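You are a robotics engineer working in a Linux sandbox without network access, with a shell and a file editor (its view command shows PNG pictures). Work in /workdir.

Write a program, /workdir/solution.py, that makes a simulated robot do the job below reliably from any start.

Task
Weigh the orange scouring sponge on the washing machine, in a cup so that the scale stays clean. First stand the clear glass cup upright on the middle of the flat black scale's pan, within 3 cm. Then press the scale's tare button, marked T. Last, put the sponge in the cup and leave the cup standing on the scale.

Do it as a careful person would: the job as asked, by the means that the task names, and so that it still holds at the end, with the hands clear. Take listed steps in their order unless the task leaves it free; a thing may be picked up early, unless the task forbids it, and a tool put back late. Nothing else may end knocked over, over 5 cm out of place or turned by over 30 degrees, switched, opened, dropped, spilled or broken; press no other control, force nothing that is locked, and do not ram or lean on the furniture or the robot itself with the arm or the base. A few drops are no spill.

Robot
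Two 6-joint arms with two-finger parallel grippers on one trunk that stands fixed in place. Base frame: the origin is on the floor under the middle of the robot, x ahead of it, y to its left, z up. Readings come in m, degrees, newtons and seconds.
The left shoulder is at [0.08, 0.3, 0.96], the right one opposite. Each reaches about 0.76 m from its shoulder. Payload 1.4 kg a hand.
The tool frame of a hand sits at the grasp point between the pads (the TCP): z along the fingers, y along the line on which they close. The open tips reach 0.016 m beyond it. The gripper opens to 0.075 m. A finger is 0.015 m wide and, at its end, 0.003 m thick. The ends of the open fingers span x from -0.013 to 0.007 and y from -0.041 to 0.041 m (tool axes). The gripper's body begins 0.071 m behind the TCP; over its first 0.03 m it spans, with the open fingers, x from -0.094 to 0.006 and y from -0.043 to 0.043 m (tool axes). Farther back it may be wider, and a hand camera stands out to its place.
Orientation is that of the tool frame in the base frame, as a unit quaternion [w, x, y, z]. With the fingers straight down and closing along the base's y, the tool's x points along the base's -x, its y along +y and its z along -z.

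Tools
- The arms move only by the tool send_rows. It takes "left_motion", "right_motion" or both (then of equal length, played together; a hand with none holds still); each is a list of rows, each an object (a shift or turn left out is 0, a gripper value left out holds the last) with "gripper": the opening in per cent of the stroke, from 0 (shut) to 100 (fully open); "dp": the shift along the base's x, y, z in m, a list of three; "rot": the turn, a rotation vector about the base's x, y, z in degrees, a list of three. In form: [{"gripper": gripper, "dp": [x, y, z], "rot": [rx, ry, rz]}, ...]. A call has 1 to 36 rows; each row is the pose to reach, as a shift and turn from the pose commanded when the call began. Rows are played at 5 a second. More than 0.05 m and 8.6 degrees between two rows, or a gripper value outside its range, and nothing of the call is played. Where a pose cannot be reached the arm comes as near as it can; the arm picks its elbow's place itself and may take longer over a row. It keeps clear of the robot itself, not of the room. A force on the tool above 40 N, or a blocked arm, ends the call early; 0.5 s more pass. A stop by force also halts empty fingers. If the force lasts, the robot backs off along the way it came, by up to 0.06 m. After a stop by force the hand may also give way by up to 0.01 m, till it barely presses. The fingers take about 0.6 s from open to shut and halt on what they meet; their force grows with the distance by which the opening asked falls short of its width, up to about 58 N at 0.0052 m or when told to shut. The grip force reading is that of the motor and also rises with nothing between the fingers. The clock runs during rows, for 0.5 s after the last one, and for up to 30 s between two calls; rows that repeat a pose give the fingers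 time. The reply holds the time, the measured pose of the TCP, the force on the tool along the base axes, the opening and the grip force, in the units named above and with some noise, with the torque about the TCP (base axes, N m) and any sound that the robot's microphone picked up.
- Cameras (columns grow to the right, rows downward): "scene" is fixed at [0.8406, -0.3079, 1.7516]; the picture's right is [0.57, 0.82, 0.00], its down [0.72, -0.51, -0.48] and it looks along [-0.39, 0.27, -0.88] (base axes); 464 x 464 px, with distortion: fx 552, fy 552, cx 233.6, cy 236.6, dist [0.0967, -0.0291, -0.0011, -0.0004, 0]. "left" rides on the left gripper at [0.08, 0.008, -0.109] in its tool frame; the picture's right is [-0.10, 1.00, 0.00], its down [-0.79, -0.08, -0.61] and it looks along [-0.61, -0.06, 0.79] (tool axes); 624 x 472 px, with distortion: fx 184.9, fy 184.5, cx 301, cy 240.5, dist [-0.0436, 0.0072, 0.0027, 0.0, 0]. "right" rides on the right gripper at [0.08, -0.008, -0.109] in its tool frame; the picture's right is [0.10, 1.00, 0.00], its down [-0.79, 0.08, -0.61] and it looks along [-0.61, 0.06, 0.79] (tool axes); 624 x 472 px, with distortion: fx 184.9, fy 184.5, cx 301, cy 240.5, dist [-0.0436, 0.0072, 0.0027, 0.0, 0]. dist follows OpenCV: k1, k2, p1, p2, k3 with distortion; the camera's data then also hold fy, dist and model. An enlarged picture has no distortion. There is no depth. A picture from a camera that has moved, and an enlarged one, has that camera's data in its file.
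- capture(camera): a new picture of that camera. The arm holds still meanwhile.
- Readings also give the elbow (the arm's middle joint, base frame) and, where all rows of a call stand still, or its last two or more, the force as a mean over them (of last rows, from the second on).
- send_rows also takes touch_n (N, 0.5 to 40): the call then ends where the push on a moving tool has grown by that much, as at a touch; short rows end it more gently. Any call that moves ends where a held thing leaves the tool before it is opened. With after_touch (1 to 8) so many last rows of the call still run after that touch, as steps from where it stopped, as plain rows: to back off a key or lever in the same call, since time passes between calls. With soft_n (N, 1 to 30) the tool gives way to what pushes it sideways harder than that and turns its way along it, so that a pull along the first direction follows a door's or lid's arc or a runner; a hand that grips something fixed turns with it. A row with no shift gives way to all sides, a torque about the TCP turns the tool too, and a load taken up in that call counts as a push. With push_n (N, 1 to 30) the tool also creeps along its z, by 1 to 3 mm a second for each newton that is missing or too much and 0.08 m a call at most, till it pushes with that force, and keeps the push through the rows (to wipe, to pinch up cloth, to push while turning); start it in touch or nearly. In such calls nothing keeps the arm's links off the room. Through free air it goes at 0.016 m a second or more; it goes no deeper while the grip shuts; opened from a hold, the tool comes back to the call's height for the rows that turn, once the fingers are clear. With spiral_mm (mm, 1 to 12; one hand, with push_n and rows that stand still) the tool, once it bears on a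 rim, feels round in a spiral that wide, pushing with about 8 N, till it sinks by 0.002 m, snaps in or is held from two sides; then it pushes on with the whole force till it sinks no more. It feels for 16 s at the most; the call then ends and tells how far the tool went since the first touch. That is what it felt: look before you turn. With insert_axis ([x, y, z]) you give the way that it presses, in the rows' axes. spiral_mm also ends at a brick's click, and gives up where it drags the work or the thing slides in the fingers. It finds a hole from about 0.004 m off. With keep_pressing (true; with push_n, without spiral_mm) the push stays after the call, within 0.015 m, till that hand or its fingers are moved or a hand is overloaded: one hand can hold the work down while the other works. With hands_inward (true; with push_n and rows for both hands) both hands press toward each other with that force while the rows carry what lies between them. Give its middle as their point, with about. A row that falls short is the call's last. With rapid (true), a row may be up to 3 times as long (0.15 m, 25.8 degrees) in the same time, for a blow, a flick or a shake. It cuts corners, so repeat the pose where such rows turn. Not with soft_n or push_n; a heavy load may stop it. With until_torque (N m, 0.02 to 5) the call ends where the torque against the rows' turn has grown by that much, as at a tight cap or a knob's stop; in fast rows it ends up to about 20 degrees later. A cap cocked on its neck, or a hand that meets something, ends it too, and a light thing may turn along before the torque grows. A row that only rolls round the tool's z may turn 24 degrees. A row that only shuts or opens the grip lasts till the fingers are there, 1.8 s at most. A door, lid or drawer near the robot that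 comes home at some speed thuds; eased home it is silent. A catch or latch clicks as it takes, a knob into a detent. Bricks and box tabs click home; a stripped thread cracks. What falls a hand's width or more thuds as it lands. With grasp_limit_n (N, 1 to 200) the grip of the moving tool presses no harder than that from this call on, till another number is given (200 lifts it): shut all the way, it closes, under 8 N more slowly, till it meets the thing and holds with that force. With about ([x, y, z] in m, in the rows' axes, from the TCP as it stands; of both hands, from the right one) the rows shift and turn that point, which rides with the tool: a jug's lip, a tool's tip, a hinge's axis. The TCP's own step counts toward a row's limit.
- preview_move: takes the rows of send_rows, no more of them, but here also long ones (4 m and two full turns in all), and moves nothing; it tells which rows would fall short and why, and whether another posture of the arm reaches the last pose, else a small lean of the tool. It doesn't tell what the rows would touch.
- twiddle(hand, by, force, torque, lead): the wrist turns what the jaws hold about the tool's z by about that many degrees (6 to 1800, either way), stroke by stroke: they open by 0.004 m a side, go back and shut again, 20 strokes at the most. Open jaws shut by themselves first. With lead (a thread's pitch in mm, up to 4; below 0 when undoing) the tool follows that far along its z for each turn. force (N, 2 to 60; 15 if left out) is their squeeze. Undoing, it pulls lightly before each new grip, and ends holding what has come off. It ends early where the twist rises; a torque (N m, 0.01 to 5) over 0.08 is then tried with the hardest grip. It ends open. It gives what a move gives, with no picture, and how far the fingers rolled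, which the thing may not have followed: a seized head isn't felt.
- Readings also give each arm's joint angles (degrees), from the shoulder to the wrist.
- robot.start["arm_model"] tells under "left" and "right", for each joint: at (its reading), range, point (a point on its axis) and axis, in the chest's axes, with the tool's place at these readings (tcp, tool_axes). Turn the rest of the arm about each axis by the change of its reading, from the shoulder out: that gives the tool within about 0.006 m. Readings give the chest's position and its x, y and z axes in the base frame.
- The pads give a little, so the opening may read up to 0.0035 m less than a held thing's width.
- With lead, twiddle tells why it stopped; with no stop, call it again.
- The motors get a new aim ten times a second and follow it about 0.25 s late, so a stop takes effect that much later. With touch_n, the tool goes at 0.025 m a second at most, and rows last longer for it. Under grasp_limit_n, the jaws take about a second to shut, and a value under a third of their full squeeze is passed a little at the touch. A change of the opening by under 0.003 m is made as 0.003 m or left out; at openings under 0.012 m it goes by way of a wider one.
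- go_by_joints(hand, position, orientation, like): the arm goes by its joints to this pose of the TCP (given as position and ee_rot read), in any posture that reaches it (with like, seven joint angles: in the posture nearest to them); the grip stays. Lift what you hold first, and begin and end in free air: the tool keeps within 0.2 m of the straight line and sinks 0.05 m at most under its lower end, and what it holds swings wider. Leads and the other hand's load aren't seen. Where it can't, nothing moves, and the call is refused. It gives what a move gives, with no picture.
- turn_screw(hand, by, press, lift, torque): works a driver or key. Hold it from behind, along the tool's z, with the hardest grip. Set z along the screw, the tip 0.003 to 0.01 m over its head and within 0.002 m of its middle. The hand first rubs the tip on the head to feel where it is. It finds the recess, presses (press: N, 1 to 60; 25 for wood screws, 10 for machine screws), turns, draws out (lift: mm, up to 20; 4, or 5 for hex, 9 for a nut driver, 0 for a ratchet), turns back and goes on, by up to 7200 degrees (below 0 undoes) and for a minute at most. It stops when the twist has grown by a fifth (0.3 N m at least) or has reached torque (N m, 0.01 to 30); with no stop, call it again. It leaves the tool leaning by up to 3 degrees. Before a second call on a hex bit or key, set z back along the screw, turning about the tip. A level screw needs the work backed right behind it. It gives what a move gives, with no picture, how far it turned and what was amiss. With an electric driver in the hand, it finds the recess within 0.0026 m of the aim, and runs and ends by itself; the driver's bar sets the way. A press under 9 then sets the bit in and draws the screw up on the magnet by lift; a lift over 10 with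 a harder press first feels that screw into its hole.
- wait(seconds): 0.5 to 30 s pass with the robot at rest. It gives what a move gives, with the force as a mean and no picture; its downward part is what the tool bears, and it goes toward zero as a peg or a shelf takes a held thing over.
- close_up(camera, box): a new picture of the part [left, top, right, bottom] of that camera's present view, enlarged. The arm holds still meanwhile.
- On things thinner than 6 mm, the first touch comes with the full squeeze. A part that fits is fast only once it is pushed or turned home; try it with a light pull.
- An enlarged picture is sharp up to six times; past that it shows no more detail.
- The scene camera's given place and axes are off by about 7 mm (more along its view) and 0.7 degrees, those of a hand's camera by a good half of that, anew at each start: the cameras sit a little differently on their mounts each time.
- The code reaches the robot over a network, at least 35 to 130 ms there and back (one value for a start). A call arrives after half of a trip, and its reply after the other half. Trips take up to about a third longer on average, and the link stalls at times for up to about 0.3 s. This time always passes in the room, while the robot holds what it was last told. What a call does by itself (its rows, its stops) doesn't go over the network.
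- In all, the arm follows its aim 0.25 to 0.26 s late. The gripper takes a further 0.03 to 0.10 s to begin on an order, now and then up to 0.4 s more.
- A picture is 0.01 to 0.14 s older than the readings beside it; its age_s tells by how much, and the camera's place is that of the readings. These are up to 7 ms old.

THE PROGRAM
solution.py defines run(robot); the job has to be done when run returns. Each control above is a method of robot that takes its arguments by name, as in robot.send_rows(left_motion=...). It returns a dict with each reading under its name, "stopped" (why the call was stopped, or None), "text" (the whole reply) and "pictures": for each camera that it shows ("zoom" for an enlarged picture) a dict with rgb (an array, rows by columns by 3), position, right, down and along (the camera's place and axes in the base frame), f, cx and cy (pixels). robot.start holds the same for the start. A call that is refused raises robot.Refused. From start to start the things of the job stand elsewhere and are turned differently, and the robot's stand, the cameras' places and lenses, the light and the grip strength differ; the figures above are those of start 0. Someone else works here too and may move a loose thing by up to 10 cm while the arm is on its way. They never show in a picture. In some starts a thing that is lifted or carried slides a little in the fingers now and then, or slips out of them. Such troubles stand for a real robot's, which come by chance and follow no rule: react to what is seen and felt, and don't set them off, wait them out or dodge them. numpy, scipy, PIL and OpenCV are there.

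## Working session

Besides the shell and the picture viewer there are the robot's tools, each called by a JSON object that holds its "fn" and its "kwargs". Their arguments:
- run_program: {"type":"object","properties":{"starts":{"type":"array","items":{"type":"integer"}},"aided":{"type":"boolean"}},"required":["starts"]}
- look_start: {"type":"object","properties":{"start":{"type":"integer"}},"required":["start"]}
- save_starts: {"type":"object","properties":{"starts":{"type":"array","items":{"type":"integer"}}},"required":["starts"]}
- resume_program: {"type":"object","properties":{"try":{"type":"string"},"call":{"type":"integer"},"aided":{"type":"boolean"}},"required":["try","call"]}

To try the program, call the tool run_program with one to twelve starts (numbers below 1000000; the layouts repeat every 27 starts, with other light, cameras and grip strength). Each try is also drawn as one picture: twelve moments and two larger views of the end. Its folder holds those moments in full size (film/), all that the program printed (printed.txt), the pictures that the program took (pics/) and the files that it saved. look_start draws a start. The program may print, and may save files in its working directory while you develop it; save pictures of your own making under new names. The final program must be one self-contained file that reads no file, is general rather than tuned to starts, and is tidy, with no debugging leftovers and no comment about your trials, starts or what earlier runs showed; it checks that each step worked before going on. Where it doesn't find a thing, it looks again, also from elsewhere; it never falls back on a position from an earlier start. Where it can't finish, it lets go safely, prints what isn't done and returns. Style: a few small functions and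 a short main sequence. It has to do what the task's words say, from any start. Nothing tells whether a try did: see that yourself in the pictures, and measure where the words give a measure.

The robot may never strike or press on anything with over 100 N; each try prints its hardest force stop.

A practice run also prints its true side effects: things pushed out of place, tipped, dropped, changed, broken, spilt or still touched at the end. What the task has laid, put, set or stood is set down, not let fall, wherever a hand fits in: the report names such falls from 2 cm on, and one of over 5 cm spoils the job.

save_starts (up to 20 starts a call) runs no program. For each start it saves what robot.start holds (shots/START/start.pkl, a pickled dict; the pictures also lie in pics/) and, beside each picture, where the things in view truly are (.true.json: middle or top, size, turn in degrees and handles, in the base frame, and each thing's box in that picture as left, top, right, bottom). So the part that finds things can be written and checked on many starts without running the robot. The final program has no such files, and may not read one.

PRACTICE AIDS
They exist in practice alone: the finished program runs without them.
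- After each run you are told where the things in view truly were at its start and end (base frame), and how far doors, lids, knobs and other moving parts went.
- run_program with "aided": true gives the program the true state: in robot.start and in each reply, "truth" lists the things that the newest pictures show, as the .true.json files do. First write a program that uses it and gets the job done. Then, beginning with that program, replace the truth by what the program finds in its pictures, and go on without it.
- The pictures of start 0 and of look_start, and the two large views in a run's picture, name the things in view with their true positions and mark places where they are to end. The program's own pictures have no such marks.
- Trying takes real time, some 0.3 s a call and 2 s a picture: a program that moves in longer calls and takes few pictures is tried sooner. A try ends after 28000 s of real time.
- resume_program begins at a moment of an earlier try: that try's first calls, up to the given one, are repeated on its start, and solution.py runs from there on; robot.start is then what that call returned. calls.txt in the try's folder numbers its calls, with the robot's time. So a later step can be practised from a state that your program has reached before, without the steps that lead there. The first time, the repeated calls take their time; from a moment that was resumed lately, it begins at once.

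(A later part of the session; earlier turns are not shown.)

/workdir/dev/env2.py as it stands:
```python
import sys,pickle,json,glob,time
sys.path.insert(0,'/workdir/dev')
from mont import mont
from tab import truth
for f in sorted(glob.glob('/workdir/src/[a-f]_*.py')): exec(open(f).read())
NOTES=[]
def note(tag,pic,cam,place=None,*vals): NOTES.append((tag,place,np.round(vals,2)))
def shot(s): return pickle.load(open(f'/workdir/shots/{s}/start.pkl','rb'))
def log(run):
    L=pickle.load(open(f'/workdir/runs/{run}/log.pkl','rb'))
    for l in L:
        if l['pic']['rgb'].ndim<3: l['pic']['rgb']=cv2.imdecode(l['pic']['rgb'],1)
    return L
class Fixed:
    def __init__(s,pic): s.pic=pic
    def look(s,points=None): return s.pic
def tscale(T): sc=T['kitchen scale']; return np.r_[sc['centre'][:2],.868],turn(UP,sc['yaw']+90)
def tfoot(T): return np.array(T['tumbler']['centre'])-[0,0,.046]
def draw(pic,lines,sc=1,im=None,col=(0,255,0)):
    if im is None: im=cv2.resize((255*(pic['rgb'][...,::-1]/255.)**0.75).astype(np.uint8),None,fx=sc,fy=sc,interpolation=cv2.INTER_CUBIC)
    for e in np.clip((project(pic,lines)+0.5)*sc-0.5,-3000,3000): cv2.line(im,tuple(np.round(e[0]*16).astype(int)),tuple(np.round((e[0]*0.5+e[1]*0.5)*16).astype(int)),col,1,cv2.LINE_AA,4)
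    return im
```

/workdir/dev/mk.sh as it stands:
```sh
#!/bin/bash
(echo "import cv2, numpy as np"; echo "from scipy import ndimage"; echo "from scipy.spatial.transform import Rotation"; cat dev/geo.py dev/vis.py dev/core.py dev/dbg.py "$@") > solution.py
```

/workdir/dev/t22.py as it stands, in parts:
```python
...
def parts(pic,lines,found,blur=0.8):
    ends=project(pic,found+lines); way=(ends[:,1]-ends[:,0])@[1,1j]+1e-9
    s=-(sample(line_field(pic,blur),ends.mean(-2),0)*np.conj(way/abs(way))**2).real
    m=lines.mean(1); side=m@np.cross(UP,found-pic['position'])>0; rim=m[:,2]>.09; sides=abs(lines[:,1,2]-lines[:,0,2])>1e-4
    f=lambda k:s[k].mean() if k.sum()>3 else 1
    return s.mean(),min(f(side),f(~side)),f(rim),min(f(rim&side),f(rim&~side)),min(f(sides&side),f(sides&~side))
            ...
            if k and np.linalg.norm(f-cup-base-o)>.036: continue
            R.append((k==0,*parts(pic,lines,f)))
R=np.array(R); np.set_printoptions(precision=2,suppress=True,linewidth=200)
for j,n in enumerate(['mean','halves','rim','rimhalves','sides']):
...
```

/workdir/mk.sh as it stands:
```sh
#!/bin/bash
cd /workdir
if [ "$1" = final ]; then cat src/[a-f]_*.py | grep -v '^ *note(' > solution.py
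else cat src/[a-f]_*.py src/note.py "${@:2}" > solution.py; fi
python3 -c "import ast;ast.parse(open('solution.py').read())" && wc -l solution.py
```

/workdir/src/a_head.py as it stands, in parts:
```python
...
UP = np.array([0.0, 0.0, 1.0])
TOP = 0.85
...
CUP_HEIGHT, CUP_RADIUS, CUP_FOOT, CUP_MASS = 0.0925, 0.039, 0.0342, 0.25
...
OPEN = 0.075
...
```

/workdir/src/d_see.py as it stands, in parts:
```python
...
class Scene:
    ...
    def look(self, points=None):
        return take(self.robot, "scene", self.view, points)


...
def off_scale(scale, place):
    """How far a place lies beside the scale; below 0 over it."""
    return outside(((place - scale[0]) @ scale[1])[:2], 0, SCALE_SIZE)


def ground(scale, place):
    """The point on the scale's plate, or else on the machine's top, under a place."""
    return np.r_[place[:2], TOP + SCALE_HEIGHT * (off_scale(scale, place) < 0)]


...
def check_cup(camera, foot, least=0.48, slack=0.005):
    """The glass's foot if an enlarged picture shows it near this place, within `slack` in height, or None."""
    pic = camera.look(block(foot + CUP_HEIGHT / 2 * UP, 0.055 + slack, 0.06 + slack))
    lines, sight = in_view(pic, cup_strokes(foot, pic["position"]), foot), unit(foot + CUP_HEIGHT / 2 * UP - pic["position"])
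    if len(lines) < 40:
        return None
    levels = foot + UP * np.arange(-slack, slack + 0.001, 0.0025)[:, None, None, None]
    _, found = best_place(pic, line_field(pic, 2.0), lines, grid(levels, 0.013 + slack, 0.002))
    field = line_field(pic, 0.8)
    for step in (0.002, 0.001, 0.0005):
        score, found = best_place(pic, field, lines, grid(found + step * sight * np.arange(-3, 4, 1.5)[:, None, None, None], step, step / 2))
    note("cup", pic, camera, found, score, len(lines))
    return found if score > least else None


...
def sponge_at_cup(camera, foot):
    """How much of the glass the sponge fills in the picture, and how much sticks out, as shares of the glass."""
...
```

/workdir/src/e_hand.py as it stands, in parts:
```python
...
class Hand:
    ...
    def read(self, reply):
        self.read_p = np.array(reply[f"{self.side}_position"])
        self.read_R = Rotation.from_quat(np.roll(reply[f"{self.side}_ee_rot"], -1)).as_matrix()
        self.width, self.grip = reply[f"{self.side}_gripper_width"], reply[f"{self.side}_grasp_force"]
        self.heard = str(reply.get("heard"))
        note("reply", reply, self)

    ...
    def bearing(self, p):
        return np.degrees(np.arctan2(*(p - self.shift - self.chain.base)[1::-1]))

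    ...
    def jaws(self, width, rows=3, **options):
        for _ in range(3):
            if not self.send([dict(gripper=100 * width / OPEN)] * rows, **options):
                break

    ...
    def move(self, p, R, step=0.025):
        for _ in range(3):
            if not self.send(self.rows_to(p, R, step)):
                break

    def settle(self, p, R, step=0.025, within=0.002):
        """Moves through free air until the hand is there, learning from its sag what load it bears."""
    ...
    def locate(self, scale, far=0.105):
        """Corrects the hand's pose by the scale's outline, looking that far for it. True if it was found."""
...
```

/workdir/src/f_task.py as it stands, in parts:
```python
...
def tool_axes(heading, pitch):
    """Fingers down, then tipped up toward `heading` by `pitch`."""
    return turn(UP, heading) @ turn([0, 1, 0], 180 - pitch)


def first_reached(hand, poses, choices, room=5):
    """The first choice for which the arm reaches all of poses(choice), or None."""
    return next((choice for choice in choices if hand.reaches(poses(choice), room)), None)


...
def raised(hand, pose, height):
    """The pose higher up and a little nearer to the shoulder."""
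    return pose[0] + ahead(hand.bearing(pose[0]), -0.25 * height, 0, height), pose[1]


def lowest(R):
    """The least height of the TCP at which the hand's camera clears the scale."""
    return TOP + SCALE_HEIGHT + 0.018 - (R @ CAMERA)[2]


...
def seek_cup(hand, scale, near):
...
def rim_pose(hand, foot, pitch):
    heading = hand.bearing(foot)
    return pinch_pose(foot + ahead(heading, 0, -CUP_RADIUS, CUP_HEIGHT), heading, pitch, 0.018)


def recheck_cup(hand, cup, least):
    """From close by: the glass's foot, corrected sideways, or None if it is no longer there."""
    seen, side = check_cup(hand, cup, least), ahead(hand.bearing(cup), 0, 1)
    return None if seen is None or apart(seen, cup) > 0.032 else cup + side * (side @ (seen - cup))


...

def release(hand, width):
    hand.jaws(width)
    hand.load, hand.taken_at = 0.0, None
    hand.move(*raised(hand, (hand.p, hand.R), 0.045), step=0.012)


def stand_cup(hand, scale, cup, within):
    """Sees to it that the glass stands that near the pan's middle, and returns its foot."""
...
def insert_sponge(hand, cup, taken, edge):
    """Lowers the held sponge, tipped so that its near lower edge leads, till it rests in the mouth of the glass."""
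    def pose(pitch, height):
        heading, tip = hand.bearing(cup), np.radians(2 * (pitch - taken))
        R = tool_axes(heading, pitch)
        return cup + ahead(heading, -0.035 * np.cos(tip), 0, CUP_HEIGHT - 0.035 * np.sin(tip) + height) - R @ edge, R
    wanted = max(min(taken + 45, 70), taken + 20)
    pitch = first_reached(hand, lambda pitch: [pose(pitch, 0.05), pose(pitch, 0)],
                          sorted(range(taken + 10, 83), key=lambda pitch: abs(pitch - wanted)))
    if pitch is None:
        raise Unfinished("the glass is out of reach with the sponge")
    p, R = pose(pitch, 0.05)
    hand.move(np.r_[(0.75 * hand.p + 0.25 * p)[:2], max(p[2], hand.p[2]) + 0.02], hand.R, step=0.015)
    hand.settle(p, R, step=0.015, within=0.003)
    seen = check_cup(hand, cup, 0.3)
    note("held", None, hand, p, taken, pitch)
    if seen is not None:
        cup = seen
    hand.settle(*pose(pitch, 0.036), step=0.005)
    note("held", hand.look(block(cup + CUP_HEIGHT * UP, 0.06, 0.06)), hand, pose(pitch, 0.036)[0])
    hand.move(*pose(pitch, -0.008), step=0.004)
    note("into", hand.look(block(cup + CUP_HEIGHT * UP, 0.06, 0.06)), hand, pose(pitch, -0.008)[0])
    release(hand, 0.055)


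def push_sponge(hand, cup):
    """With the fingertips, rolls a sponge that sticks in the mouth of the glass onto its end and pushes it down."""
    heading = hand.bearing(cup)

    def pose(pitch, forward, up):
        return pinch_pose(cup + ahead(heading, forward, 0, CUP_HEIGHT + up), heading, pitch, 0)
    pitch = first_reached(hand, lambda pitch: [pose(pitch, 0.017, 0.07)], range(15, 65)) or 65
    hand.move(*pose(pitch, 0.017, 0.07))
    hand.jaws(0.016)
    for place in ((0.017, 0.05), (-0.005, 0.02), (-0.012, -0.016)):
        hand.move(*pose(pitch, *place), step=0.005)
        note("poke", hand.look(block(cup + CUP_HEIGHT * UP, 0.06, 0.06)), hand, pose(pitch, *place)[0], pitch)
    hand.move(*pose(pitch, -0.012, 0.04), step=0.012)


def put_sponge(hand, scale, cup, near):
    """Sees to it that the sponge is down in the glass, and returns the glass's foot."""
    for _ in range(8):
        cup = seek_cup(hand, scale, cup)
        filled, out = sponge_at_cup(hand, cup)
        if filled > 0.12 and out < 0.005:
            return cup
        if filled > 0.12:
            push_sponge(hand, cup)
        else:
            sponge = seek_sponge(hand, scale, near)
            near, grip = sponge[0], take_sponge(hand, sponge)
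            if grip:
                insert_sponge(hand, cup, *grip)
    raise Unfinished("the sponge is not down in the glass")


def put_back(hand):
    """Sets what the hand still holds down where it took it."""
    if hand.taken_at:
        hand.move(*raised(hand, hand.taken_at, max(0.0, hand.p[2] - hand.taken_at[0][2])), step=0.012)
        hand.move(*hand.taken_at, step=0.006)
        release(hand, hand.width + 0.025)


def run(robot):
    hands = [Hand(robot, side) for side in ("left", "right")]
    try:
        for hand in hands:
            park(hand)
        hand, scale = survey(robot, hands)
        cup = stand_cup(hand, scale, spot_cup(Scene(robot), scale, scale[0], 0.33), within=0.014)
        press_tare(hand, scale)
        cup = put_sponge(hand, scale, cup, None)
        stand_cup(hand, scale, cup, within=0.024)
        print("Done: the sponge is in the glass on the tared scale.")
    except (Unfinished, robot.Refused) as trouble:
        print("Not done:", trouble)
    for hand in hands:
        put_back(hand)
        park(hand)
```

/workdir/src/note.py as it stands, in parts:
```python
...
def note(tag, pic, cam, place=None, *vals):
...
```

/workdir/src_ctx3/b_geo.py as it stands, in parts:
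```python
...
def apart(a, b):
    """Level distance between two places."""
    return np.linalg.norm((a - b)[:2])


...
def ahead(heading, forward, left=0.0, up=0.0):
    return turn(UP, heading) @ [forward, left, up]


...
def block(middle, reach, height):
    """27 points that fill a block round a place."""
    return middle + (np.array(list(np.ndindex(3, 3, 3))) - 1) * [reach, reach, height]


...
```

```bash
cd /workdir && python3 - <<'E'
s=open('src/d_see.py').read()
s=s.replace("for step in (0.002, 0.001, 0.0005):","for step in [0.002] * round(slack / 0.005) + [0.001, 0.0005]:")
open('src/d_see.py','w').write(s)
s=open('dev/t22.py').read()
s=s.replace("R.append((k==0,*parts(pic,lines,f)))","R.append((k==0,*parts(pic,lines,f)))\n            if k and R[-1][1]>.36 or not k and R[-1][1]<.43: print(run,i,l['tag'],k,np.round(1000*(f-cup-base)),np.round(1000*o),np.round(R[-1][1:],2))")
open('dev/t22.py','w').write(s)
E
python3 dev/t22.py 021_start1 021_start3 019_start20 024_start21 024_start17 024_start26 021_start18 019_start16
```

```text
021_start1 27 held 2 [ 27.   1. -16.] [54. 10.  0.] [0.53 0.51 0.63 0.59 0.26]
019_start20 7 cup 2 [ 31. -71.  15.] [  3. -70.   0.] [0.37 0.19 0.42 0.29 0.54]
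019_start20 15 cup 2 [74. 28.  5.] [84.  8.  0.] [0.39 0.31 0.57 0.5  0.14]
024_start21 14 cup 0 [ 2. -3.  5.] 0 [0.4  0.38 0.09 0.05 0.57]
024_start17 7 cup 0 [-5. -4. 11.] 0 [0.36 0.33 0.04 0.03 0.5 ]
024_start26 7 cup 0 [-14. -16.  14.] 0 [0.38 0.34 0.28 0.17 0.38]
021_start18 19 cup 2 [64. 28.  5.] [73. 30.  0.] [0.4  0.39 0.44 0.43 0.53]
021_start18 19 cup 3 [64. 27.  5.] [56. 34.  0.] [0.4  0.39 0.44 0.43 0.55]
021_start18 25 cup 1 [22.  2.  2.] [47. 24.  0.] [0.39 0.36 0.42 0.35 0.63]
021_start18 31 cup 1 [65. 28.  5.] [61. 40.  0.] [0.4  0.39 0.42 0.39 0.6 ]
021_start18 37 cup 0 [ 1. -1. -0.] 0 [0.41 0.38 0.16 0.08 0.52]
021_start18 37 cup 2 [63. 16.  5.] [76. 33.  0.] [0.38 0.31 0.42 0.41 0.37]
021_start18 42 cup 1 [89. 27. -2.] [81. -3.  0.] [0.48 0.42 0.59 0.58 0.4 ]
021_start18 43 cup 0 [27.  2.  5.] 0 [0.41 0.33 0.38 0.26 0.58]
021_start18 49 cup 0 [23.  2.  5.] 0 [0.41 0.34 0.41 0.26 0.5 ]
021_start18 66 cup 2 [77. 28.  4.] [76. 20.  0.] [0.41 0.4  0.42 0.4  0.67]
021_start18 67 cup 0 [12. -4.  7.] 0 [0.41 0.32 0.31 0.11 0.57]
019_start16 23 cup 3 [ 16.   5. -10.] [46. 22.  0.] [0.48 0.44 0.66 0.56 0.47]
mean true low [0.36 0.38 0.4  0.41 0.41 0.41 0.41 0.44 0.44 0.44] false high [0.38 0.39 0.39 0.4  0.4  0.4  0.41 0.48 0.48 0.53]
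halves true low [0.32 0.33 0.33 0.34 0.34 0.38 0.38 0.4  0.41 0.43] false high [0.32 0.33 0.36 0.39 0.39 0.39 0.4  0.42 0.44 0.51]
rim true low [0.04 0.09 0.16 0.28 0.31 0.32 0.33 0.35 0.36 0.37] false high [0.42 0.42 0.42 0.42 0.44 0.44 0.57 0.59 0.63 0.66]
rimhalves true low [0.03 0.05 0.08 0.11 0.17 0.21 0.24 0.25 0.26 0.26] false high [0.39 0.4  0.4  0.41 0.43 0.43 0.5  0.56 0.58 0.59]
sides true low [0.23 0.29 0.37 0.38 0.44 0.46 0.47 0.47 0.48 0.48] false high [0.52 0.53 0.53 0.54 0.55 0.58 0.6  0.63 0.63 0.67]
65 89
```

```bash
cd /workdir && python3 - <<'E'
s=open('src/f_task.py').read()
a=s.index("def recheck_cup"); b=s.index("def release")
s=s[:a]+'''def steer_by_cup(hand, cup):
    """From close by, corrects the hand's place by the glass. False if that is no longer there."""
    seen = check_cup(hand, cup, 0.34, 0.02)
    if seen is None or apart(seen, cup) > 0.036:
        return False
    hand.shift += cup - seen
    return True


def draw_nearer(hand, scale, cup):
    """Draws a glass that is too far for a grip on its rim toward the robot, lightly between the fingertips."""
    heading = hand.bearing(cup)

    def pose(pitch, back, up=0.0):
        R = tool_axes(heading, pitch)
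        return np.r_[cup[:2], max(TOP + 0.07, lowest(R) - 0.003)] + ahead(heading, -0.013 - back, 0, up), R

    def approach(back, up):
        hand.settle(*pose(pitch, back, up), within=0.003)
        return steer_by_cup(hand, cup)

    def pinch(back):
        hand.jaws(OPEN)
        hand.settle(*pose(pitch, back), step=0.005)
        hand.jaws(0.071, 5, grasp_limit_n=3)
        note("drag", None, hand, pose(pitch, back)[0], pitch, back)
        return hand.grip > 2 and hand.width > 0.072
    pitch = first_reached(hand, lambda pitch: [pose(pitch, 0.008)], range(60, 76), 3) or 76
    hand.jaws(OPEN)
    if approach(0.06, 0.045) and approach(0.04, 0) and any(pinch(back) for back in (0.016, 0.01, 0.004, -0.002)):
        pulls = [ahead(heading + side, -0.045) for side in sorted(range(-75, 76, 5), key=abs)]
        pull = max(pulls, key=lambda pull: min(off_scale(scale, cup + pull), CUP_FOOT + 0.02))
        hand.move(hand.p + pull + 0.003 * UP, pose(pitch, 0)[1], step=0.004)
        note("drag2", None, hand, pose(pitch, 0)[0], pitch)
        cup = cup + pull
    hand.jaws(OPEN)
    hand.move(hand.p + ahead(heading, -0.035, 0, 0.04), hand.R)
    return cup


def carry_cup(hand, scale, cup, pan, pitch):
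    """Takes the glass by its rim and stands it on the pan. Returns where it should be now."""
    grip = rim_pose(hand, cup, pitch)
    hand.jaws(0.034)
    hand.settle(*raised(hand, grip, 0.04), within=0.003)
    if not steer_by_cup(hand, cup):
        return cup
    hand.move(*grip, step=0.008)
    hand.jaws(0, 5, grasp_limit_n=25)
    note("rim", None, hand, grip[0], pitch)
    hand.taken_at, hand.load, p, R = grip, CUP_MASS, *rim_pose(hand, pan, pitch)
    lift = raised(hand, grip, pan[2] + 0.015 - cup[2])
    if hand.width > 0.002:
        hand.settle(*lift, step=0.012, within=0.005)
        note("lift", None, hand, lift[0])
    if hand.width > 0.002 and hand.p[2] > lift[0][2] - 0.007:
        hand.settle(p + 0.015 * UP, R, step=0.012, within=0.004)
        note("carry", None, hand, p + 0.015 * UP)
        hand.locate(scale, far=0.035)
        foot = check_cup(hand, pan + hand.p - p, 0.3)
        p = p if foot is None else hand.p + pan - foot
    else:
        p, R = np.r_[hand.p[:2], grip[0][2]], hand.R
    if hand.width > 0.002:
        hand.move(p + 0.008 * UP, R, step=0.005)
        hand.move(p - 0.001 * UP, R, step=0.004)
        note("down", None, hand, p)
        hand.load = 0.0
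        hand.move(hand.p - 0.001 * UP, R)
        note("down", None, hand, p)
    release(hand, 0.03)
    return ground(scale, hand.p + ahead(hand.bearing(hand.p), 0.01, CUP_RADIUS))


'''+s[b:]
old=s[s.index("    hand.settle(p, R, step=0.015, within=0.003)\n    seen = check_cup(hand, cup, 0.3)"):s.index("    hand.move(*pose(pitch, -0.008), step=0.004)")]
s=s.replace(old,'''    hand.settle(p, R, step=0.015, within=0.003)
    if not steer_by_cup(hand, cup):
        return put_back(hand)
    note("held", None, hand, p, taken, pitch)
    hand.settle(*pose(pitch, 0.036), step=0.005)
    note("held", hand.look(block(cup + CUP_HEIGHT * UP, 0.06, 0.06)), hand, pose(pitch, 0.036)[0])
''')
s=s.replace('''    for place in ((0.017, 0.05), (-0.005, 0.02), (-0.012, -0.016)):
        hand.move(''','''    for place in ((0.017, 0.05), (-0.005, 0.02), (-0.012, -0.016)):
        if not steer_by_cup(hand, cup):
            break
        hand.move(''')
s=s.replace('''    hand.move(*pose(pitch, -0.012, 0.04), step=0.012)
''','''    hand.move(*raised(hand, (hand.p, hand.R), max(0.0, cup[2] + CUP_HEIGHT + 0.06 - hand.p[2])), step=0.012)
''')
s=s.replace('''    """Sees to it that the sponge is down in the glass, and returns the glass's foot."""
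    for _ in range(8):
        cup = seek_cup(hand, scale, cup)
        filled, out = sponge_at_cup(hand, cup)
        if filled > 0.12 and out < 0.005:
            return cup
''','''    """Sees to it that the sponge is down in the glass, and the glass still on the middle of the pan."""
    for _ in range(8):
        cup = stand_cup(hand, scale, cup, within=0.024)
        filled, out = sponge_at_cup(hand, cup)
        if filled > 0.12 and out < 0.005:
            return
''')
s=s.replace('''        cup = put_sponge(hand, scale, cup, None)
        stand_cup(hand, scale, cup, within=0.024)
''','''        put_sponge(hand, scale, cup, None)
''')
open('src/f_task.py','w').write(s)
E
bash mk.sh dbg
```

```text
915 solution.py
```

{"fn": "run_program", "kwargs": {"starts": [1,18,14], "aided": true}}

```text
start 1: the program ran to its end; ended at 341 s after 245 calls; force stops 0; side effects: none; picture: runs/027_start1/film.png
truly, at the start (base frame, m): tumbler middle [0.722, 0.351, 0.896], turned 111.0 degrees; kitchen scale pan top [0.678, 0.17, 0.868], turned -90.0 degrees; kitchen scale tare button middle [0.574, 0.115, 0.869], slid to -0.0 (shut 0.0, open 0.002); scouring sponge middle [0.684, 0.023, 0.884]; tumbler top [0.722, 0.351, 0.862], turned 111.0 degrees; detergent drawer middle [0.557, 0.353, 0.767], slid to -0.0 (shut 0.0, open 0.13); washing machine programme dial middle [0.499, 0.155, 0.768], turned to 0.0 degrees (shut 0.0, open 300.0); washing machine start button middle [0.503, -0.095, 0.776], slid to -0.0 (shut 0.0, open 0.004); kitchen scale middle [0.66, 0.17, 0.859], turned -90.0 degrees; soap basket middle [0.685, 0.022, 0.88], turned -78.0 degrees; hand soap bottle middle [0.73, -0.078, 0.922], turned -90.0 degrees; hand soap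 pump middle [0.73, -0.096, 1.025], slid to -0.0 (shut 0.0, open 0.013)
truly, at the end (base frame, m): tumbler middle [0.686, 0.175, 0.914], turned 112.0 degrees; kitchen scale pan top [0.678, 0.17, 0.868], turned -90.0 degrees; kitchen scale tare button middle [0.574, 0.115, 0.869], slid to -0.0 (shut 0.0, open 0.002); scouring sponge middle [0.686, 0.175, 0.934]; tumbler top [0.686, 0.175, 0.88], turned 112.0 degrees; washing machine programme dial middle [0.499, 0.155, 0.768], turned to 0.0 degrees (shut 0.0, open 300.0); detergent drawer middle [0.557, 0.353, 0.767], slid to -0.0 (shut 0.0, open 0.13); kitchen scale middle [0.66, 0.17, 0.859], turned -90.0 degrees
truly, parts that move: kitchen scale tare button slides from 0 (shut) to 2 (open) mm: -0 at the start, -0 to 1.5 on the way, -0 at the end; detergent drawer slides from 0 (shut) to 130 (open) mm: -0 at the start, -0 to -0 on the way, -0 at the end; washing machine programme dial turns from 0 (shut) to 300 (open) degrees: 0 at the start, 0 to 0 on the way, 0 at the end; washing machine start button slides from 0 (shut) to 4 (open) mm: -0 at the start, -0 to -0 on the way, -0 at the end; hand soap pump slides from 0 (shut) to 13 (open) mm: -0 at the start, -0 to -0 on the way, -0 at the end; washing machine door turns from 0 (shut) to 92 (open) degrees: -0 at the start, -0 to -0 on the way, -0 at the end
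Not done: the sponge is not down in the glass

start 18: the program ran to its end; ended at 307 s after 222 calls; force stops 0; side effects: none; picture: runs/027_start18/film.png
truly, at the start (base frame, m): tumbler middle [0.793, -0.047, 0.896], turned -177.0 degrees; kitchen scale pan top [0.6, -0.147, 0.868], turned -135.0 degrees; kitchen scale tare button middle [0.487, -0.112, 0.869], slid to -0.0 (shut 0.0, open 0.002); scouring sponge middle [0.5, -0.255, 0.884]; tumbler top [0.793, -0.047, 0.862], turned -177.0 degrees; washing machine start button middle [0.288, -0.211, 0.776], slid to -0.0 (shut 0.0, open 0.004); hand soap bottle middle [0.461, -0.359, 0.922], turned -135.0 degrees; soap basket middle [0.5, -0.257, 0.88], turned -123.0 degrees; hand soap pump middle [0.448, -0.372, 1.025], slid to -0.0 (shut 0.0, open 0.013); washing powder box middle [0.527, -0.416, 0.956], turned -135.0 degrees; kitchen scale middle [0.587, -0.134, 0.859], turned -135.0 degrees; washing machine programme dial middle [0.463, -0.031, 0.768], turned to 0.0 degrees (shut 0.0, open 300.0); rag box middle [0.693, -0.46, 0.951], turned -135.0 degrees; detergent drawer middle [0.644, 0.068, 0.767], slid to -0.0 (shut 0.0, open 0.13)
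truly, at the end (base frame, m): tumbler middle [0.61, -0.138, 0.914], turned 167.0 degrees; kitchen scale pan top [0.599, -0.147, 0.868], turned -135.0 degrees; kitchen scale tare button middle [0.487, -0.113, 0.869], slid to -0.0 (shut 0.0, open 0.002); scouring sponge middle [0.56, -0.063, 0.902]; tumbler top [0.61, -0.138, 0.88], turned 167.0 degrees; hand soap pump middle [0.448, -0.372, 1.025], slid to -0.0 (shut 0.0, open 0.013); hand soap bottle middle [0.461, -0.359, 0.922], turned -135.0 degrees; washing machine start button middle [0.288, -0.211, 0.776], slid to -0.0 (shut 0.0, open 0.004); soap basket middle [0.499, -0.259, 0.88], turned -122.0 degrees; washing powder box middle [0.527, -0.416, 0.956], turned -135.0 degrees; kitchen scale middle [0.587, -0.134, 0.859], turned -135.0 degrees; washing machine programme dial middle [0.463, -0.031, 0.768], turned to 0.0 degrees (shut 0.0, open 300.0)
truly, parts that move: kitchen scale tare button slides from 0 (shut) to 2 (open) mm: -0 at the start, -0 to 2 on the way, -0 at the end; washing machine start button slides from 0 (shut) to 4 (open) mm: -0 at the start, -0 to -0 on the way, -0 at the end; hand soap pump slides from 0 (shut) to 13 (open) mm: -0 at the start, -0 to -0 on the way, -0 at the end; washing machine programme dial turns from 0 (shut) to 300 (open) degrees: 0 at the start, 0 to 0 on the way, 0 at the end; detergent drawer slides from 0 (shut) to 130 (open) mm: -0 at the start, -0 to -0 on the way, -0 at the end; washing machine door turns from 0 (shut) to 92 (open) degrees: -0 at the start, -0 to -0 on the way, -0 at the end
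Not done: the sponge is not down in the glass

start 14: the program ran to its end; ended at 214 s after 139 calls; force stops 0; side effects: none; picture: runs/027_start14/film.png
truly, at the start (base frame, m): tumbler middle [0.623, 0.391, 0.896], turned -64.0 degrees; kitchen scale pan top [0.678, 0.17, 0.868], turned -90.0 degrees; kitchen scale tare button middle [0.574, 0.115, 0.869], slid to -0.0 (shut 0.0, open 0.002); scouring sponge middle [0.684, 0.023, 0.884]; tumbler top [0.623, 0.391, 0.862], turned -64.0 degrees; detergent drawer middle [0.557, 0.353, 0.767], slid to -0.0 (shut 0.0, open 0.13); washing machine programme dial middle [0.499, 0.155, 0.768], turned to 0.0 degrees (shut 0.0, open 300.0); washing machine start button middle [0.503, -0.095, 0.776], slid to -0.0 (shut 0.0, open 0.004); kitchen scale middle [0.66, 0.17, 0.859], turned -90.0 degrees; soap basket middle [0.685, 0.022, 0.88], turned -78.0 degrees; hand soap bottle middle [0.73, -0.078, 0.922], turned -90.0 degrees; hand soap pump middle [0.73, -0.096, 1.025], slid to -0.0 (shut 0.0, open 0.013)
truly, at the end (base frame, m): tumbler middle [0.677, 0.171, 0.914], turned -84.0 degrees; kitchen scale pan top [0.678, 0.17, 0.868], turned -90.0 degrees; kitchen scale tare button middle [0.574, 0.115, 0.869], slid to -0.0 (shut 0.0, open 0.002); scouring sponge middle [0.634, 0.275, 0.88]; tumbler top [0.677, 0.171, 0.88], turned -84.0 degrees; washing machine programme dial middle [0.499, 0.155, 0.768], turned to 0.0 degrees (shut 0.0, open 300.0); washing machine start button middle [0.503, -0.095, 0.776], slid to -0.0 (shut 0.0, open 0.004); detergent drawer middle [0.557, 0.353, 0.767], slid to -0.0 (shut 0.0, open 0.13)
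truly, parts that move: kitchen scale tare button slides from 0 (shut) to 2 (open) mm: -0 at the start, -0 to 1.8 on the way, -0 at the end; detergent drawer slides from 0 (shut) to 130 (open) mm: -0 at the start, -0 to -0 on the way, -0 at the end; washing machine programme dial turns from 0 (shut) to 300 (open) degrees: 0 at the start, 0 to 0 on the way, 0 at the end; washing machine start button slides from 0 (shut) to 4 (open) mm: -0 at the start, -0 to -0 on the way, -0 at the end; hand soap pump slides from 0 (shut) to 13 (open) mm: -0 at the start, -0 to -0 on the way, -0 at the end; washing machine door turns from 0 (shut) to 92 (open) degrees: -0 at the start, -0 to -0 on the way, -0 at the end
Not done: the sponge is not to be seen where it can be taken
```

```bash
cd /workdir; cat runs/027_start1/notes.txt | cut -c1-150 | head -60; echo; cat runs/027_start14/notes.txt | cut -c1-150
```

```text
scale S 0.55 0.83 at 657,175,868
mount H 0.81 -4.23 -3.73 7.55
locate H 0.88 162.0 -6.45 6.81 -6.37 1.52 5.58 -1.38
cups S 0.49 0.39 0.36
cup S 0.69 106.0 at 720,360,846 err -2,9,-4 tilt 0
locate H 0.68 96.0 -0.71 -3.81 -0.24 0.4 -0.44 0.11
cup H 0.7 106.0 at 713,361,855 err -9,10,5 tilt 0
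cup H 0.61 106.0 at 712,361,856 err -10,10,6 tilt 0
rim H 55.0 off -1,1,-4 w 8 g 23.0 F [-6.  0.  1.] L -19
   ! 29.9 stopped in row 6 (left hand): the held thing left the tool; the comman None w 0
lift H off 3,0,24 w 0 g 19.6 F [-7. -1. -3.] L 250
locate H 0.66 87.0 -0.35 -0.76 -1.86 0.13 -0.23 0.14
cup H 0.69 106.0 at 708,346,855 err -7,11,5 tilt 0
cup H 0.62 106.0 at 706,348,857 err -9,13,7 tilt 0
rim H 52.0 off 2,-1,2 w 6 g 24.3 F [-3.  0.  1.] L 50
lift H off 0,-1,0 w 6 g 23.7 F [-5. -0. -3.] L 250
carry H off 1,-1,-2 w 6 g 23.4 F [ 3. -1. -2.] L 331
locate H 0.84 76.0 7.59 2.09 0.96 -0.34 0.46 -0.19
cup H 0.45 106.0 at 672,166,875 err -4,4,0 tilt 3
down H off 3,-2,3 w 6 g 23.4 F [-2.  1. -3.] L 331
down H off 3,-2,2 w 6 g 23.2 F [ 0. -1.  0.] L 0
locate H 0.68 136.0 -2.61 0.55 -2.95 -0.04 0.16 -0.07
cup H 0.62 106.0 at 679,173,871 err -4,6,3 tilt 0
locate H 0.83 162.0 5.06 -2.85 -1.59 0.07 0.23 -0.49
   ! 85.4 None click w 0
press H 35.0 off 5,-1,0 w 0 g 17.6 F [-4.  1.  0.] L 65
locate H 0.72 126.0 -6.96 2.12 2.75 0.02 -0.21 0.41
cup H 0.62 106.0 at 679,175,871 err -4,8,3 tilt 0
fill H 0.0 0.0 | sp 30,-141,-76 top -46 cup 683,167,914 0
sponge S 1.12 0.94 at 682,28,914 err -2,5,-2
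sponge H 1.79 1.0 at 686,25,915 err 2,2,-1
sponge H 1.75 0.98 at 688,24,914 err 4,1,-2
sentry H 65.0 off 4,-2,7 w 60 g 0.1 F [ 7. -2.  2.] L -50
sdown H 65.0 54.4 off 2,0,2 w 60 g 0.1 F [ 5. -1.  0.] L -50 | sp-tcp 24,-11,28 bk 700,12,880 -79.0
side S
   ! 122.0 stopped in row 2 (left hand): the held thing left the tool; the comman None w 18
sgrip H off 4,0,4 w 18 g 7.8 F [-0. -0. -0.] L -50
slift H | sp-tcp 24,0,32 bk 695,18,880 -76.0
cup H 0.6 47.0 at 693,166,862 err 9,-1,-6 tilt 0
held H 65.0 82.0 off -15,9,6 w 18 g 7.3 F [ 4. -1.  0.] L 21 | sp -12,4,90 top 127 cup 684,167,914 0
held H off -1,1,-1 w 18 g 7.6 F [ 1.  0. -0.] L 42 | sp 3,1,68 top 105 cup 684,167,914 0
into H off -1,1,-5 w 18 g 8.1 F [-2.  1. -1.] L 42 | sp 3,1,21 top 58 cup 684,167,914 0
locate H 0.7 146.0 -12.36 7.63 8.35 -0.12 -0.01 -0.05
cup H 0.53 106.0 at 680,174,871 err -4,7,3 tilt 0
fill H 0.19 0.17 | sp -1,0,13 top 57 cup 684,167,914 0
cup H 0.48 86.0 at 675,176,876 err -9,9,8 tilt 0
poke H 60.0 off 0,-1,0 w 16 g 0.2 F [ 9. -1.  4.] L 0 | sp -3,-1,16 top 61 cup 684,167,914 0
cup H 0.44 81.0 at 687,173,866 err 3,6,-2 tilt 0
poke H 60.0 off 7,-4,20 w 16 g 0.1 F [ 2. -1.  3.] L 0 | sp -9,-2,10 top 51 cup 681,168,916 4
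cup H 0.35 94.0 at 687,168,862 err 6,0,-8 tilt 4
poke H 60.0 off 8,-2,29 w 16 g 0.2 F [ 2. -1.  3.] L 0 | sp -1,0,-11 top 20 cup 650,180,914 0
locate H 0.6 131.0 -10.6 5.15 9.84 0.01 -0.19 0.07
cup H 0.31 106.0 at 658,182,865 err 8,2,-3 tilt 0
cups H 0.4 0.31 0.29
cup H 0.52 106.0 at 646,184,869 err -4,4,1 tilt 0
cup H 0.47 106.0 at 652,182,867 err 2,2,-1 tilt 0
rim H 50.0 off 0,-1,4 w 5 g 25.0 F [ 2. -2.  2.] L 25
   ! 185.8 stopped in row 5 (left hand): the held thing left the tool; the comman None w 0
lift H off 7,-4,10 w 0 g 45.2 F [-2.  0. -2.] L 281
locate H 0.59 128.0 -4.11 2.98 0.95 0.07 0.22 0.0

scale S 0.53 0.7 at 680,196,868
mount H 0.94 -0.96 -1.81 2.99
locate H 0.98 162.0 -16.12 -28.92 6.4 -3.91 -2.22 2.45
cups S 0.43 0.3 0.29
cup S 0.68 106.0 at 645,417,857 err 22,26,7 tilt 0
locate H 0.85 138.0 -2.22 4.56 1.69 0.74 0.04 0.07
cup H 0.68 106.0 at 641,419,851 err 18,28,1 tilt 0
cup H 0.7 106.0 at 641,415,850 err 18,24,0 tilt 0
rim H 45.0 off -1,1,-3 w 6 g 22.9 F [-1.  0. -0.] L 14
lift H off 1,1,1 w 6 g 23.2 F [ 0. -0.  0.] L 250
carry H off 1,-2,0 w 6 g 22.7 F [-3. -0. -5.] L 340
locate H 0.81 77.0 6.76 -0.29 4.43 -0.38 -0.28 -0.36
cup H 0.59 106.0 at 691,190,882 err 17,26,1 tilt 1
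down H off 1,-1,9 w 6 g 23.1 F [ 1.  1. -2.] L 340
down H off 0,0,1 w 6 g 23.3 F [-4.  1. -0.] L 0
locate H 0.75 91.0 -3.33 2.26 -3.86 -0.3 0.13 0.11
cup H 0.65 106.0 at 697,198,869 err 20,27,1 tilt 0
locate H 0.9 162.0 -1.6 -0.94 -0.72 -0.08 0.33 -0.0
   ! 65.6 None click w 0
press H 31.0 off 0,2,-2 w 0 g 0.1 F [1. 0. 3.] L 0
locate H 0.79 91.0 0.86 0.33 1.19 0.25 -0.21 -0.04
cup H 0.67 106.0 at 697,199,869 err 20,28,1 tilt 0
fill H 0.0 0.0 | sp 42,-142,-76 top -46 cup 677,171,914 0
sponge S 1.58 1.0 at 703,39,916 err 19,16,0
sponge H 1.73 1.0 at 708,47,911 err 24,24,-5
sponge H 1.85 1.0 at 705,48,914 err 21,25,-2
sentry H 61.0 off 1,0,4 w 60 g 0.0 F [-9.  2. -2.] L -50
sdown H 61.0 54.52 off 0,0,7 w 60 g 0.0 F [-2.  1.  0.] L -50 | sp-tcp 18,-41,21 bk 695,18,880 -76.0
side S
sgrip H off 1,-1,7 w 19 g 8.1 F [-2.  1.  2.] L -50
slift H | sp-tcp 21,-33,23 bk 701,24,880 -72.0
cup H 0.7 45.0 at 692,200,869 err 15,29,1 tilt 0
held H 61.0 81.0 off 5,-2,2 w 19 g 7.5 F [-0. -1. -0.] L 41 | sp 15,2,82 top 119 cup 677,171,914 0
held H off -1,1,0 w 19 g 7.8 F [-1. -0. -2.] L 37 | sp 8,1,65 top 102 cup 677,171,914 0
into H off -1,0,1 w 19 g 8.0 F [ 2.  0. -1.] L 37 | sp 9,1,23 top 61 cup 677,171,914 0
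locate H 0.77 92.0 4.87 -0.83 0.51 0.11 0.13 0.12
cup H 0.61 106.0 at 698,199,869 err 21,28,1 tilt 0
fill H 0.19 0.16 | sp 2,1,13 top 59 cup 677,171,914 0
cup H 0.54 80.0 at 696,197,874 err 19,26,6 tilt 0
poke H 54.0 off -1,1,0 w 16 g 0.0 F [-4.  1. -1.] L 0 | sp 2,1,13 top 59 cup 677,171,914 0
cup H 0.55 91.0 at 698,200,864 err 21,29,-4 tilt 0
poke H 54.0 off 9,-1,19 w 16 g 0.3 F [ 6. -2.  3.] L 0 | sp 0,2,8 top 50 cup 677,171,914 0
cup H 0.5 99.0 at 695,197,867 err 18,26,-1 tilt 0
poke H 54.0 off 16,-9,39 w 16 g 0.8 F [-2. -0.  2.] L 0 | sp 0,-1,2 top 39 cup 677,171,914 0
locate H 0.72 79.0 5.62 2.53 0.26 -0.22 0.03 0.02
cup H 0.47 106.0 at 695,196,869 err 18,25,1 tilt 0
cups H 0.36 0.21 0.21
cup H 0.47 106.0 at 697,198,869 err 20,27,1 tilt 0
cup H 0.21 106.0 at 685,91,846 err 8,-80,-22 tilt 0
cup H 0.23 106.0 at 740,266,871 err 63,95,3 tilt 0
cup H 0.21 106.0 at 663,132,862 err -14,-39,-6 tilt 0
cup H 0.47 106.0 at 697,195,867 err 20,24,-1 tilt 0
cup H 0.2 106.0 at 687,94,844 err 10,-77,-24 tilt 0
   ! 160.6 None thud w 16
cups S 0.59 0.36 0.29
cup S 0.69 106.0 at 698,188,874 err 21,17,6 tilt 0
locate H 0.7 93.0 -2.96 -2.09 -1.0 0.14 -0.55 0.32
cup H 0.65 106.0 at 697,199,870 err 20,28,2 tilt 0
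fill H 0.0 0.0 | sp -67,90,-80 top -51 cup 677,171,914 0
sponge H 0.0 0.0 at 708,47,916 err 74,-228,4
sponge H 0.0 0.2 at 544,-122,914 err -90,-397,2
sponge S 0.48 0.43 at 626,253,916 err -8,-22,4
locate H 0.81 162.0 1.56 -2.29 1.27 -0.51 0.6 -0.2
sponge H 1.0 0.51 at 614,280,915 err -20,5,3
sponge S 0.48 0.4 at 626,252,916 err -8,-23,4
locate H 0.77 162.0 -2.45 0.75 -1.98 0.12 -0.13 0.1
sponge H 0.65 0.48 at 613,289,916 err -21,14,4
sponge S 0.48 0.43 at 625,257,916 err -9,-18,4
locate H 0.86 162.0 1.31 1.15 0.52 -0.13 0.12 -0.15
sponge H 1.17 0.49 at 615,274,915 err -19,-1,3
```

```bash
cd /workdir && tail -n +61 runs/027_start1/notes.txt | cut -c1-130 | grep -v "^locate" | head -40; echo; cat runs/027_start18/notes.txt | grep -v "^locate" | cut -c1-130 | head -90
```

```text
cup H 0.54 106.0 at 644,180,871 err -5,5,3 tilt 0
cup H 0.51 106.0 at 651,174,866 err 2,-1,-2 tilt 0
rim H 50.0 off 3,0,10 w 3 g 24.2 F [-3.  0.  1.] L 0
lift H off 2,0,2 w 3 g 24.2 F [ 6. -2. -0.] L 250
carry H off 1,-2,4 w 3 g 22.4 F [-4.  2. -0.] L 67
cup H 0.33 106.0 at 694,159,872 err -5,4,3 tilt 1
down H off 0,-2,4 w 3 g 21.8 F [-10.   2.  -3.] L 67
down H off 0,-3,3 w 3 g 22.8 F [-10.   3.  -3.] L 0
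cup H 0.55 106.0 at 669,185,870 err -4,7,2 tilt 0
fill H 0.32 0.03 | sp 0,0,-16 top 16 cup 673,178,914 0
cup H 0.51 80.0 at 670,184,870 err -3,6,2 tilt 0
poke H 57.0 off -1,0,-3 w 15 g 0.2 F [-8.  2. -6.] L 0 | sp 0,0,-16 top 16 cup 673,178,914 0
cup H 0.5 91.0 at 674,183,869 err 1,5,1 tilt 0
poke H 57.0 off -2,-1,-4 w 15 g 0.1 F [-4.  2. -3.] L 0 | sp 0,0,-16 top 16 cup 673,178,914 0
cup H 0.47 106.0 at 674,178,866 err 1,0,-2 tilt 0
poke H 57.0 off 5,2,10 w 15 g 0.1 F [-5.  2.  0.] L 0 | sp 0,-1,-27 top 7 cup 673,178,914 0
cup H 0.55 106.0 at 671,184,871 err -4,6,3 tilt 0
fill H 0.33 0.01 | sp 0,-1,-25 top 8 cup 675,178,914 0
cup H 0.5 77.0 at 671,187,871 err -4,9,3 tilt 0
poke H 57.0 off -2,0,-2 w 15 g 0.1 F [ 2. -0.  1.] L 0 | sp 0,-1,-25 top 8 cup 675,178,914 0
cup H 0.48 91.0 at 673,182,870 err -2,4,2 tilt 0
poke H 57.0 off -1,-1,-3 w 15 g 0.0 F [-6.  1. -2.] L 0 | sp 0,-1,-25 top 8 cup 675,178,914 0
cup H 0.49 106.0 at 678,177,866 err 3,-1,-2 tilt 0
poke H 57.0 off 4,0,13 w 15 g 0.1 F [ 7. -1.  3.] L 0 | sp 1,-1,-26 top 7 cup 677,177,914 0
cup H 0.54 106.0 at 673,184,870 err -4,7,2 tilt 0
fill H 0.33 0.01 | sp 0,0,-25 top 8 cup 677,177,914 0
cup H 0.51 79.0 at 673,185,870 err -4,8,2 tilt 0
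poke H 58.0 off -2,0,-2 w 15 g 0.0 F [-14.   2.  -5.] L 0 | sp 0,0,-25 top 8 cup 677,177,914 0
cup H 0.48 91.0 at 676,184,869 err -1,7,1 tilt 0
poke H 58.0 off -2,-2,-4 w 15 g 0.0 F [-5.  1. -2.] L 0 | sp 0,0,-25 top 8 cup 677,177,914 0
cup H 0.48 106.0 at 680,177,864 err 3,0,-4 tilt 0
poke H 58.0 off 5,1,12 w 15 g 0.0 F [-4.  1.  0.] L 0 | sp 0,-1,-27 top 7 cup 682,176,914 0
cup H 0.52 106.0 at 679,182,870 err -5,6,2 tilt 0
fill H 0.33 0.01 | sp 0,-1,-25 top 8 cup 684,176,914 0
cup H 0.52 77.0 at 676,187,874 err -8,11,6 tilt 0
poke H 59.0 off -2,-1,-2 w 15 g 0.0 F [-6. -0. -3.] L 0 | sp 0,-1,-25 top 8 cup 684,176,914 0
cup H 0.47 87.0 at 684,180,868 err 0,4,0 tilt 0
poke H 59.0 off -1,0,-4 w 15 g 0.0 F [-9.  2. -3.] L 0 | sp 0,-1,-25 top 8 cup 684,176,914 0
cup H 0.46 106.0 at 686,176,865 err 2,0,-3 tilt 0
poke H 59.0 off 4,0,10 w 15 g 0.2 F [ 0. -0.  1.] L 0 | sp 0,-1,-27 top 6 cup 684,176,914 0

scale S 0.56 0.81 at 594,-137,868
mount H 0.99 -5.9 4.71 3.32
cups S 0.55 0.33 0.33
cup S 0.68 106.0 at 798,-46,842 err 5,1,-8 tilt 0
cup H 0.61 106.0 at 802,-45,853 err 9,2,3 tilt 0
cup H 0.39 106.0 at 783,-59,864 err -10,-12,14 tilt 0
cup H 0.48 106.0 at 831,-34,848 err 38,13,-2 tilt 0
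drag H 76.0 0.02 off -23,-6,0 w 73 g 5.9 F [4. 2. 1.] L -50
   ! 35.0 stopped in row 13 (right hand): the held thing left the tool; the comm None w 71
drag2 H 76.0 off -82,-27,-7 w 71 g 0.0 F [-1.  0. -1.] L -50
cup H 0.63 106.0 at 764,-57,852 err 8,2,2 tilt 0
cup H 0.37 106.0 at 753,-68,858 err -3,-9,8 tilt 0
cup H 0.48 106.0 at 787,-47,853 err 31,12,3 tilt 0
drag H 69.0 0.02 off -4,-1,-1 w 73 g 6.7 F [-7. -2.  0.] L -12
drag2 H 69.0 off -65,-15,-7 w 73 g 5.9 F [4. 1. 1.] L -12
cup H 0.67 106.0 at 721,-67,855 err 4,-1,5 tilt 0
cup H 0.64 106.0 at 720,-73,857 err 3,-7,7 tilt 0
rim H 66.0 off 0,3,2 w 6 g 53.3 F [-0. -0.  0.] L 20
lift H off -1,0,-4 w 6 g 52.0 F [ 8.  3. -1.] L 250
carry H off -2,1,-2 w 6 g 24.2 F [-1.  1. -5.] L 250
cup H 0.4 106.0 at 612,-167,877 err 3,-13,2 tilt 5
down H off 1,0,4 w 6 g 23.6 F [-1.  0.  0.] L 250
down H off 0,-1,4 w 6 g 23.5 F [-1. -1. -2.] L 0
cup H 0.64 106.0 at 616,-142,870 err 6,-4,2 tilt 0
   ! 115.9 None click w 0
press H 30.0 off -1,1,-1 w 0 g 0.1 F [-0. -0.  2.] L 19
cup H 0.65 106.0 at 618,-141,871 err 8,-3,3 tilt 0
fill H 0.0 0.0 | sp -138,-81,-76 top -46 cup 610,-138,914 0
sponge S 1.65 0.86 at 508,-255,911 err 8,0,-5
sponge H 1.91 0.99 at 510,-255,913 err 10,0,-3
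sponge H 1.94 0.97 at 507,-255,915 err 7,0,-1
sentry H 13.0 off 0,-1,0 w 55 g 0.1 F [-0. -1. -1.] L 19
sdown H 13.0 -51.51 off -1,0,0 w 55 g 0.0 F [-5. -0. -1.] L 19 | sp-tcp 9,4,24 bk 500,-257,880 -123.0
side S
sgrip H off -1,0,1 w 19 g 9.5 F [-2.  0.  0.] L 19
slift H | sp-tcp 10,5,24 bk 500,-257,880 -123.0
cup H 0.64 92.0 at 616,-138,872 err 6,0,4 tilt 0
held H 13.0 58.0 off 1,-3,1 w 19 g 9.3 F [-4. -1. -1.] L 19 | sp 0,-2,64 top 109 cup 610,-138,914 0
held H off 0,0,-2 w 19 g 9.2 F [-5. -1. -3.] L 18 | sp 1,2,47 top 92 cup 610,-138,914 0
into H off 2,1,5 w 19 g 9.4 F [ 1. -0. -0.] L 18 | sp 3,2,10 top 55 cup 610,-138,914 0
cup H 0.53 106.0 at 615,-139,870 err 5,-1,2 tilt 0
fill H 0.17 0.14 | sp 4,2,12 top 57 cup 610,-138,914 0
cup H 0.55 92.0 at 612,-142,870 err 2,-4,2 tilt 0
poke H 47.0 off 0,2,3 w 16 g 0.1 F [-5. -1. -3.] L 0 | sp 4,2,12 top 55 cup 610,-138,914 0
cup H 0.58 102.0 at 620,-139,869 err 10,-1,1 tilt 0
poke H 47.0 off 10,4,22 w 16 g 0.6 F [2. 1. 2.] L 0 | sp 2,2,8 top 47 cup 610,-138,914 0
cup H 0.57 106.0 at 615,-141,870 err 5,-3,2 tilt 0
poke H 47.0 off 21,7,39 w 16 g 0.6 F [-1.  0.  2.] L 0 | sp 0,2,0 top 32 cup 610,-138,914 0
cup H 0.5 106.0 at 616,-139,871 err 6,-1,3 tilt 0
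fill H 0.2 0.14 | sp -5,1,22 top 60 cup 610,-138,914 0
cup H 0.52 95.0 at 610,-141,875 err 0,-3,7 tilt 0
poke H 48.0 off 2,0,0 w 16 g 0.0 F [5. 0. 1.] L 0 | sp 4,3,12 top 56 cup 610,-138,914 0
cup H 0.56 102.0 at 623,-137,866 err 13,1,-2 tilt 0
poke H 48.0 off 11,3,23 w 16 g 0.2 F [ 1. -0.  2.] L 0 | sp 2,3,8 top 48 cup 610,-138,914 0
cup H 0.55 106.0 at 616,-141,872 err 6,-3,4 tilt 0
poke H 48.0 off 21,5,41 w 16 g 0.1 F [5. 2. 4.] L 0 | sp 0,3,0 top 33 cup 610,-138,914 0
cup H 0.5 106.0 at 616,-140,868 err 6,-2,0 tilt 0
fill H 0.21 0.14 | sp -5,5,22 top 61 cup 610,-138,914 0
cup H 0.53 97.0 at 614,-142,870 err 4,-4,2 tilt 0
poke H 48.0 off 1,1,0 w 16 g 0.0 F [8. 1. 3.] L 0 | sp 3,3,12 top 56 cup 610,-138,914 0
cup H 0.56 102.0 at 620,-139,866 err 10,-1,-2 tilt 0
poke H 48.0 off 11,3,22 w 16 g 0.3 F [-1. -0.  0.] L 0 | sp 1,4,7 top 48 cup 610,-138,914 0
cup H 0.56 106.0 at 615,-142,868 err 5,-4,0 tilt 0
poke H 48.0 off 20,7,41 w 16 g 0.4 F [2. 0. 4.] L 0 | sp 0,3,0 top 34 cup 610,-138,914 0
cup H 0.5 106.0 at 615,-140,870 err 5,-2,2 tilt 0
fill H 0.22 0.15 | sp -7,3,26 top 66 cup 610,-138,914 0
cup H 0.55 96.0 at 615,-141,870 err 5,-3,2 tilt 0
poke H 48.0 off 1,0,1 w 16 g 0.0 F [-1.  0.  1.] L 0 | sp 4,2,12 top 56 cup 610,-138,914 0
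cup H 0.55 102.0 at 618,-140,868 err 8,-2,0 tilt 0
poke H 48.0 off 11,4,24 w 16 g 0.2 F [5. 1. 4.] L 0 | sp 1,2,8 top 48 cup 610,-138,914 0
cup H 0.56 106.0 at 613,-142,872 err 3,-4,4 tilt 0
poke H 48.0 off 21,7,41 w 16 g 0.1 F [-4. -1.  2.] L 0 | sp -1,1,0 top 33 cup 610,-138,914 0
cup H 0.5 106.0 at 615,-140,869 err 5,-2,1 tilt 0
fill H 0.21 0.15 | sp -7,2,23 top 61 cup 610,-138,914 0
cup H 0.54 92.0 at 611,-144,872 err 1,-6,4 tilt 0
poke H 48.0 off 0,1,1 w 16 g 0.0 F [0. 1. 1.] L 0 | sp 4,3,12 top 56 cup 610,-138,914 0
cup H 0.56 102.0 at 621,-139,865 err 11,-1,-3 tilt 0
poke H 48.0 off 10,3,22 w 16 g 0.0 F [5. 2. 4.] L 0 | sp 2,3,8 top 48 cup 610,-138,914 0
cup H 0.57 106.0 at 614,-141,869 err 4,-3,1 tilt 0
poke H 48.0 off 21,6,40 w 16 g 0.5 F [4. 1. 4.] L 0 | sp 0,3,-1 top 32 cup 610,-138,914 0
cup H 0.5 106.0 at 614,-141,870 err 4,-3,2 tilt 0
fill H 0.21 0.14 | sp -5,3,24 top 64 cup 610,-138,914 0
cup H 0.55 96.0 at 613,-142,870 err 3,-4,2 tilt 0
poke H 48.0 off 1,0,0 w 16 g 0.1 F [3. 1. 2.] L 0 | sp 3,3,11 top 56 cup 610,-138,914 0
cup H 0.55 102.0 at 618,-140,868 err 8,-2,0 tilt 0
poke H 48.0 off 10,3,23 w 16 g 0.1 F [-4. -2.  0.] L 0 | sp 1,4,8 top 49 cup 610,-138,914 0
cup H 0.56 106.0 at 613,-142,870 err 3,-4,2 tilt 0
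poke H 48.0 off 21,4,41 w 16 g 0.2 F [4. 0. 6.] L 0 | sp 0,3,0 top 33 cup 610,-138,914 0
cup H 0.5 106.0 at 616,-140,867 err 6,-2,-1 tilt 0
fill H 0.2 0.15 | sp -5,4,22 top 60 cup 610,-138,914 0
```

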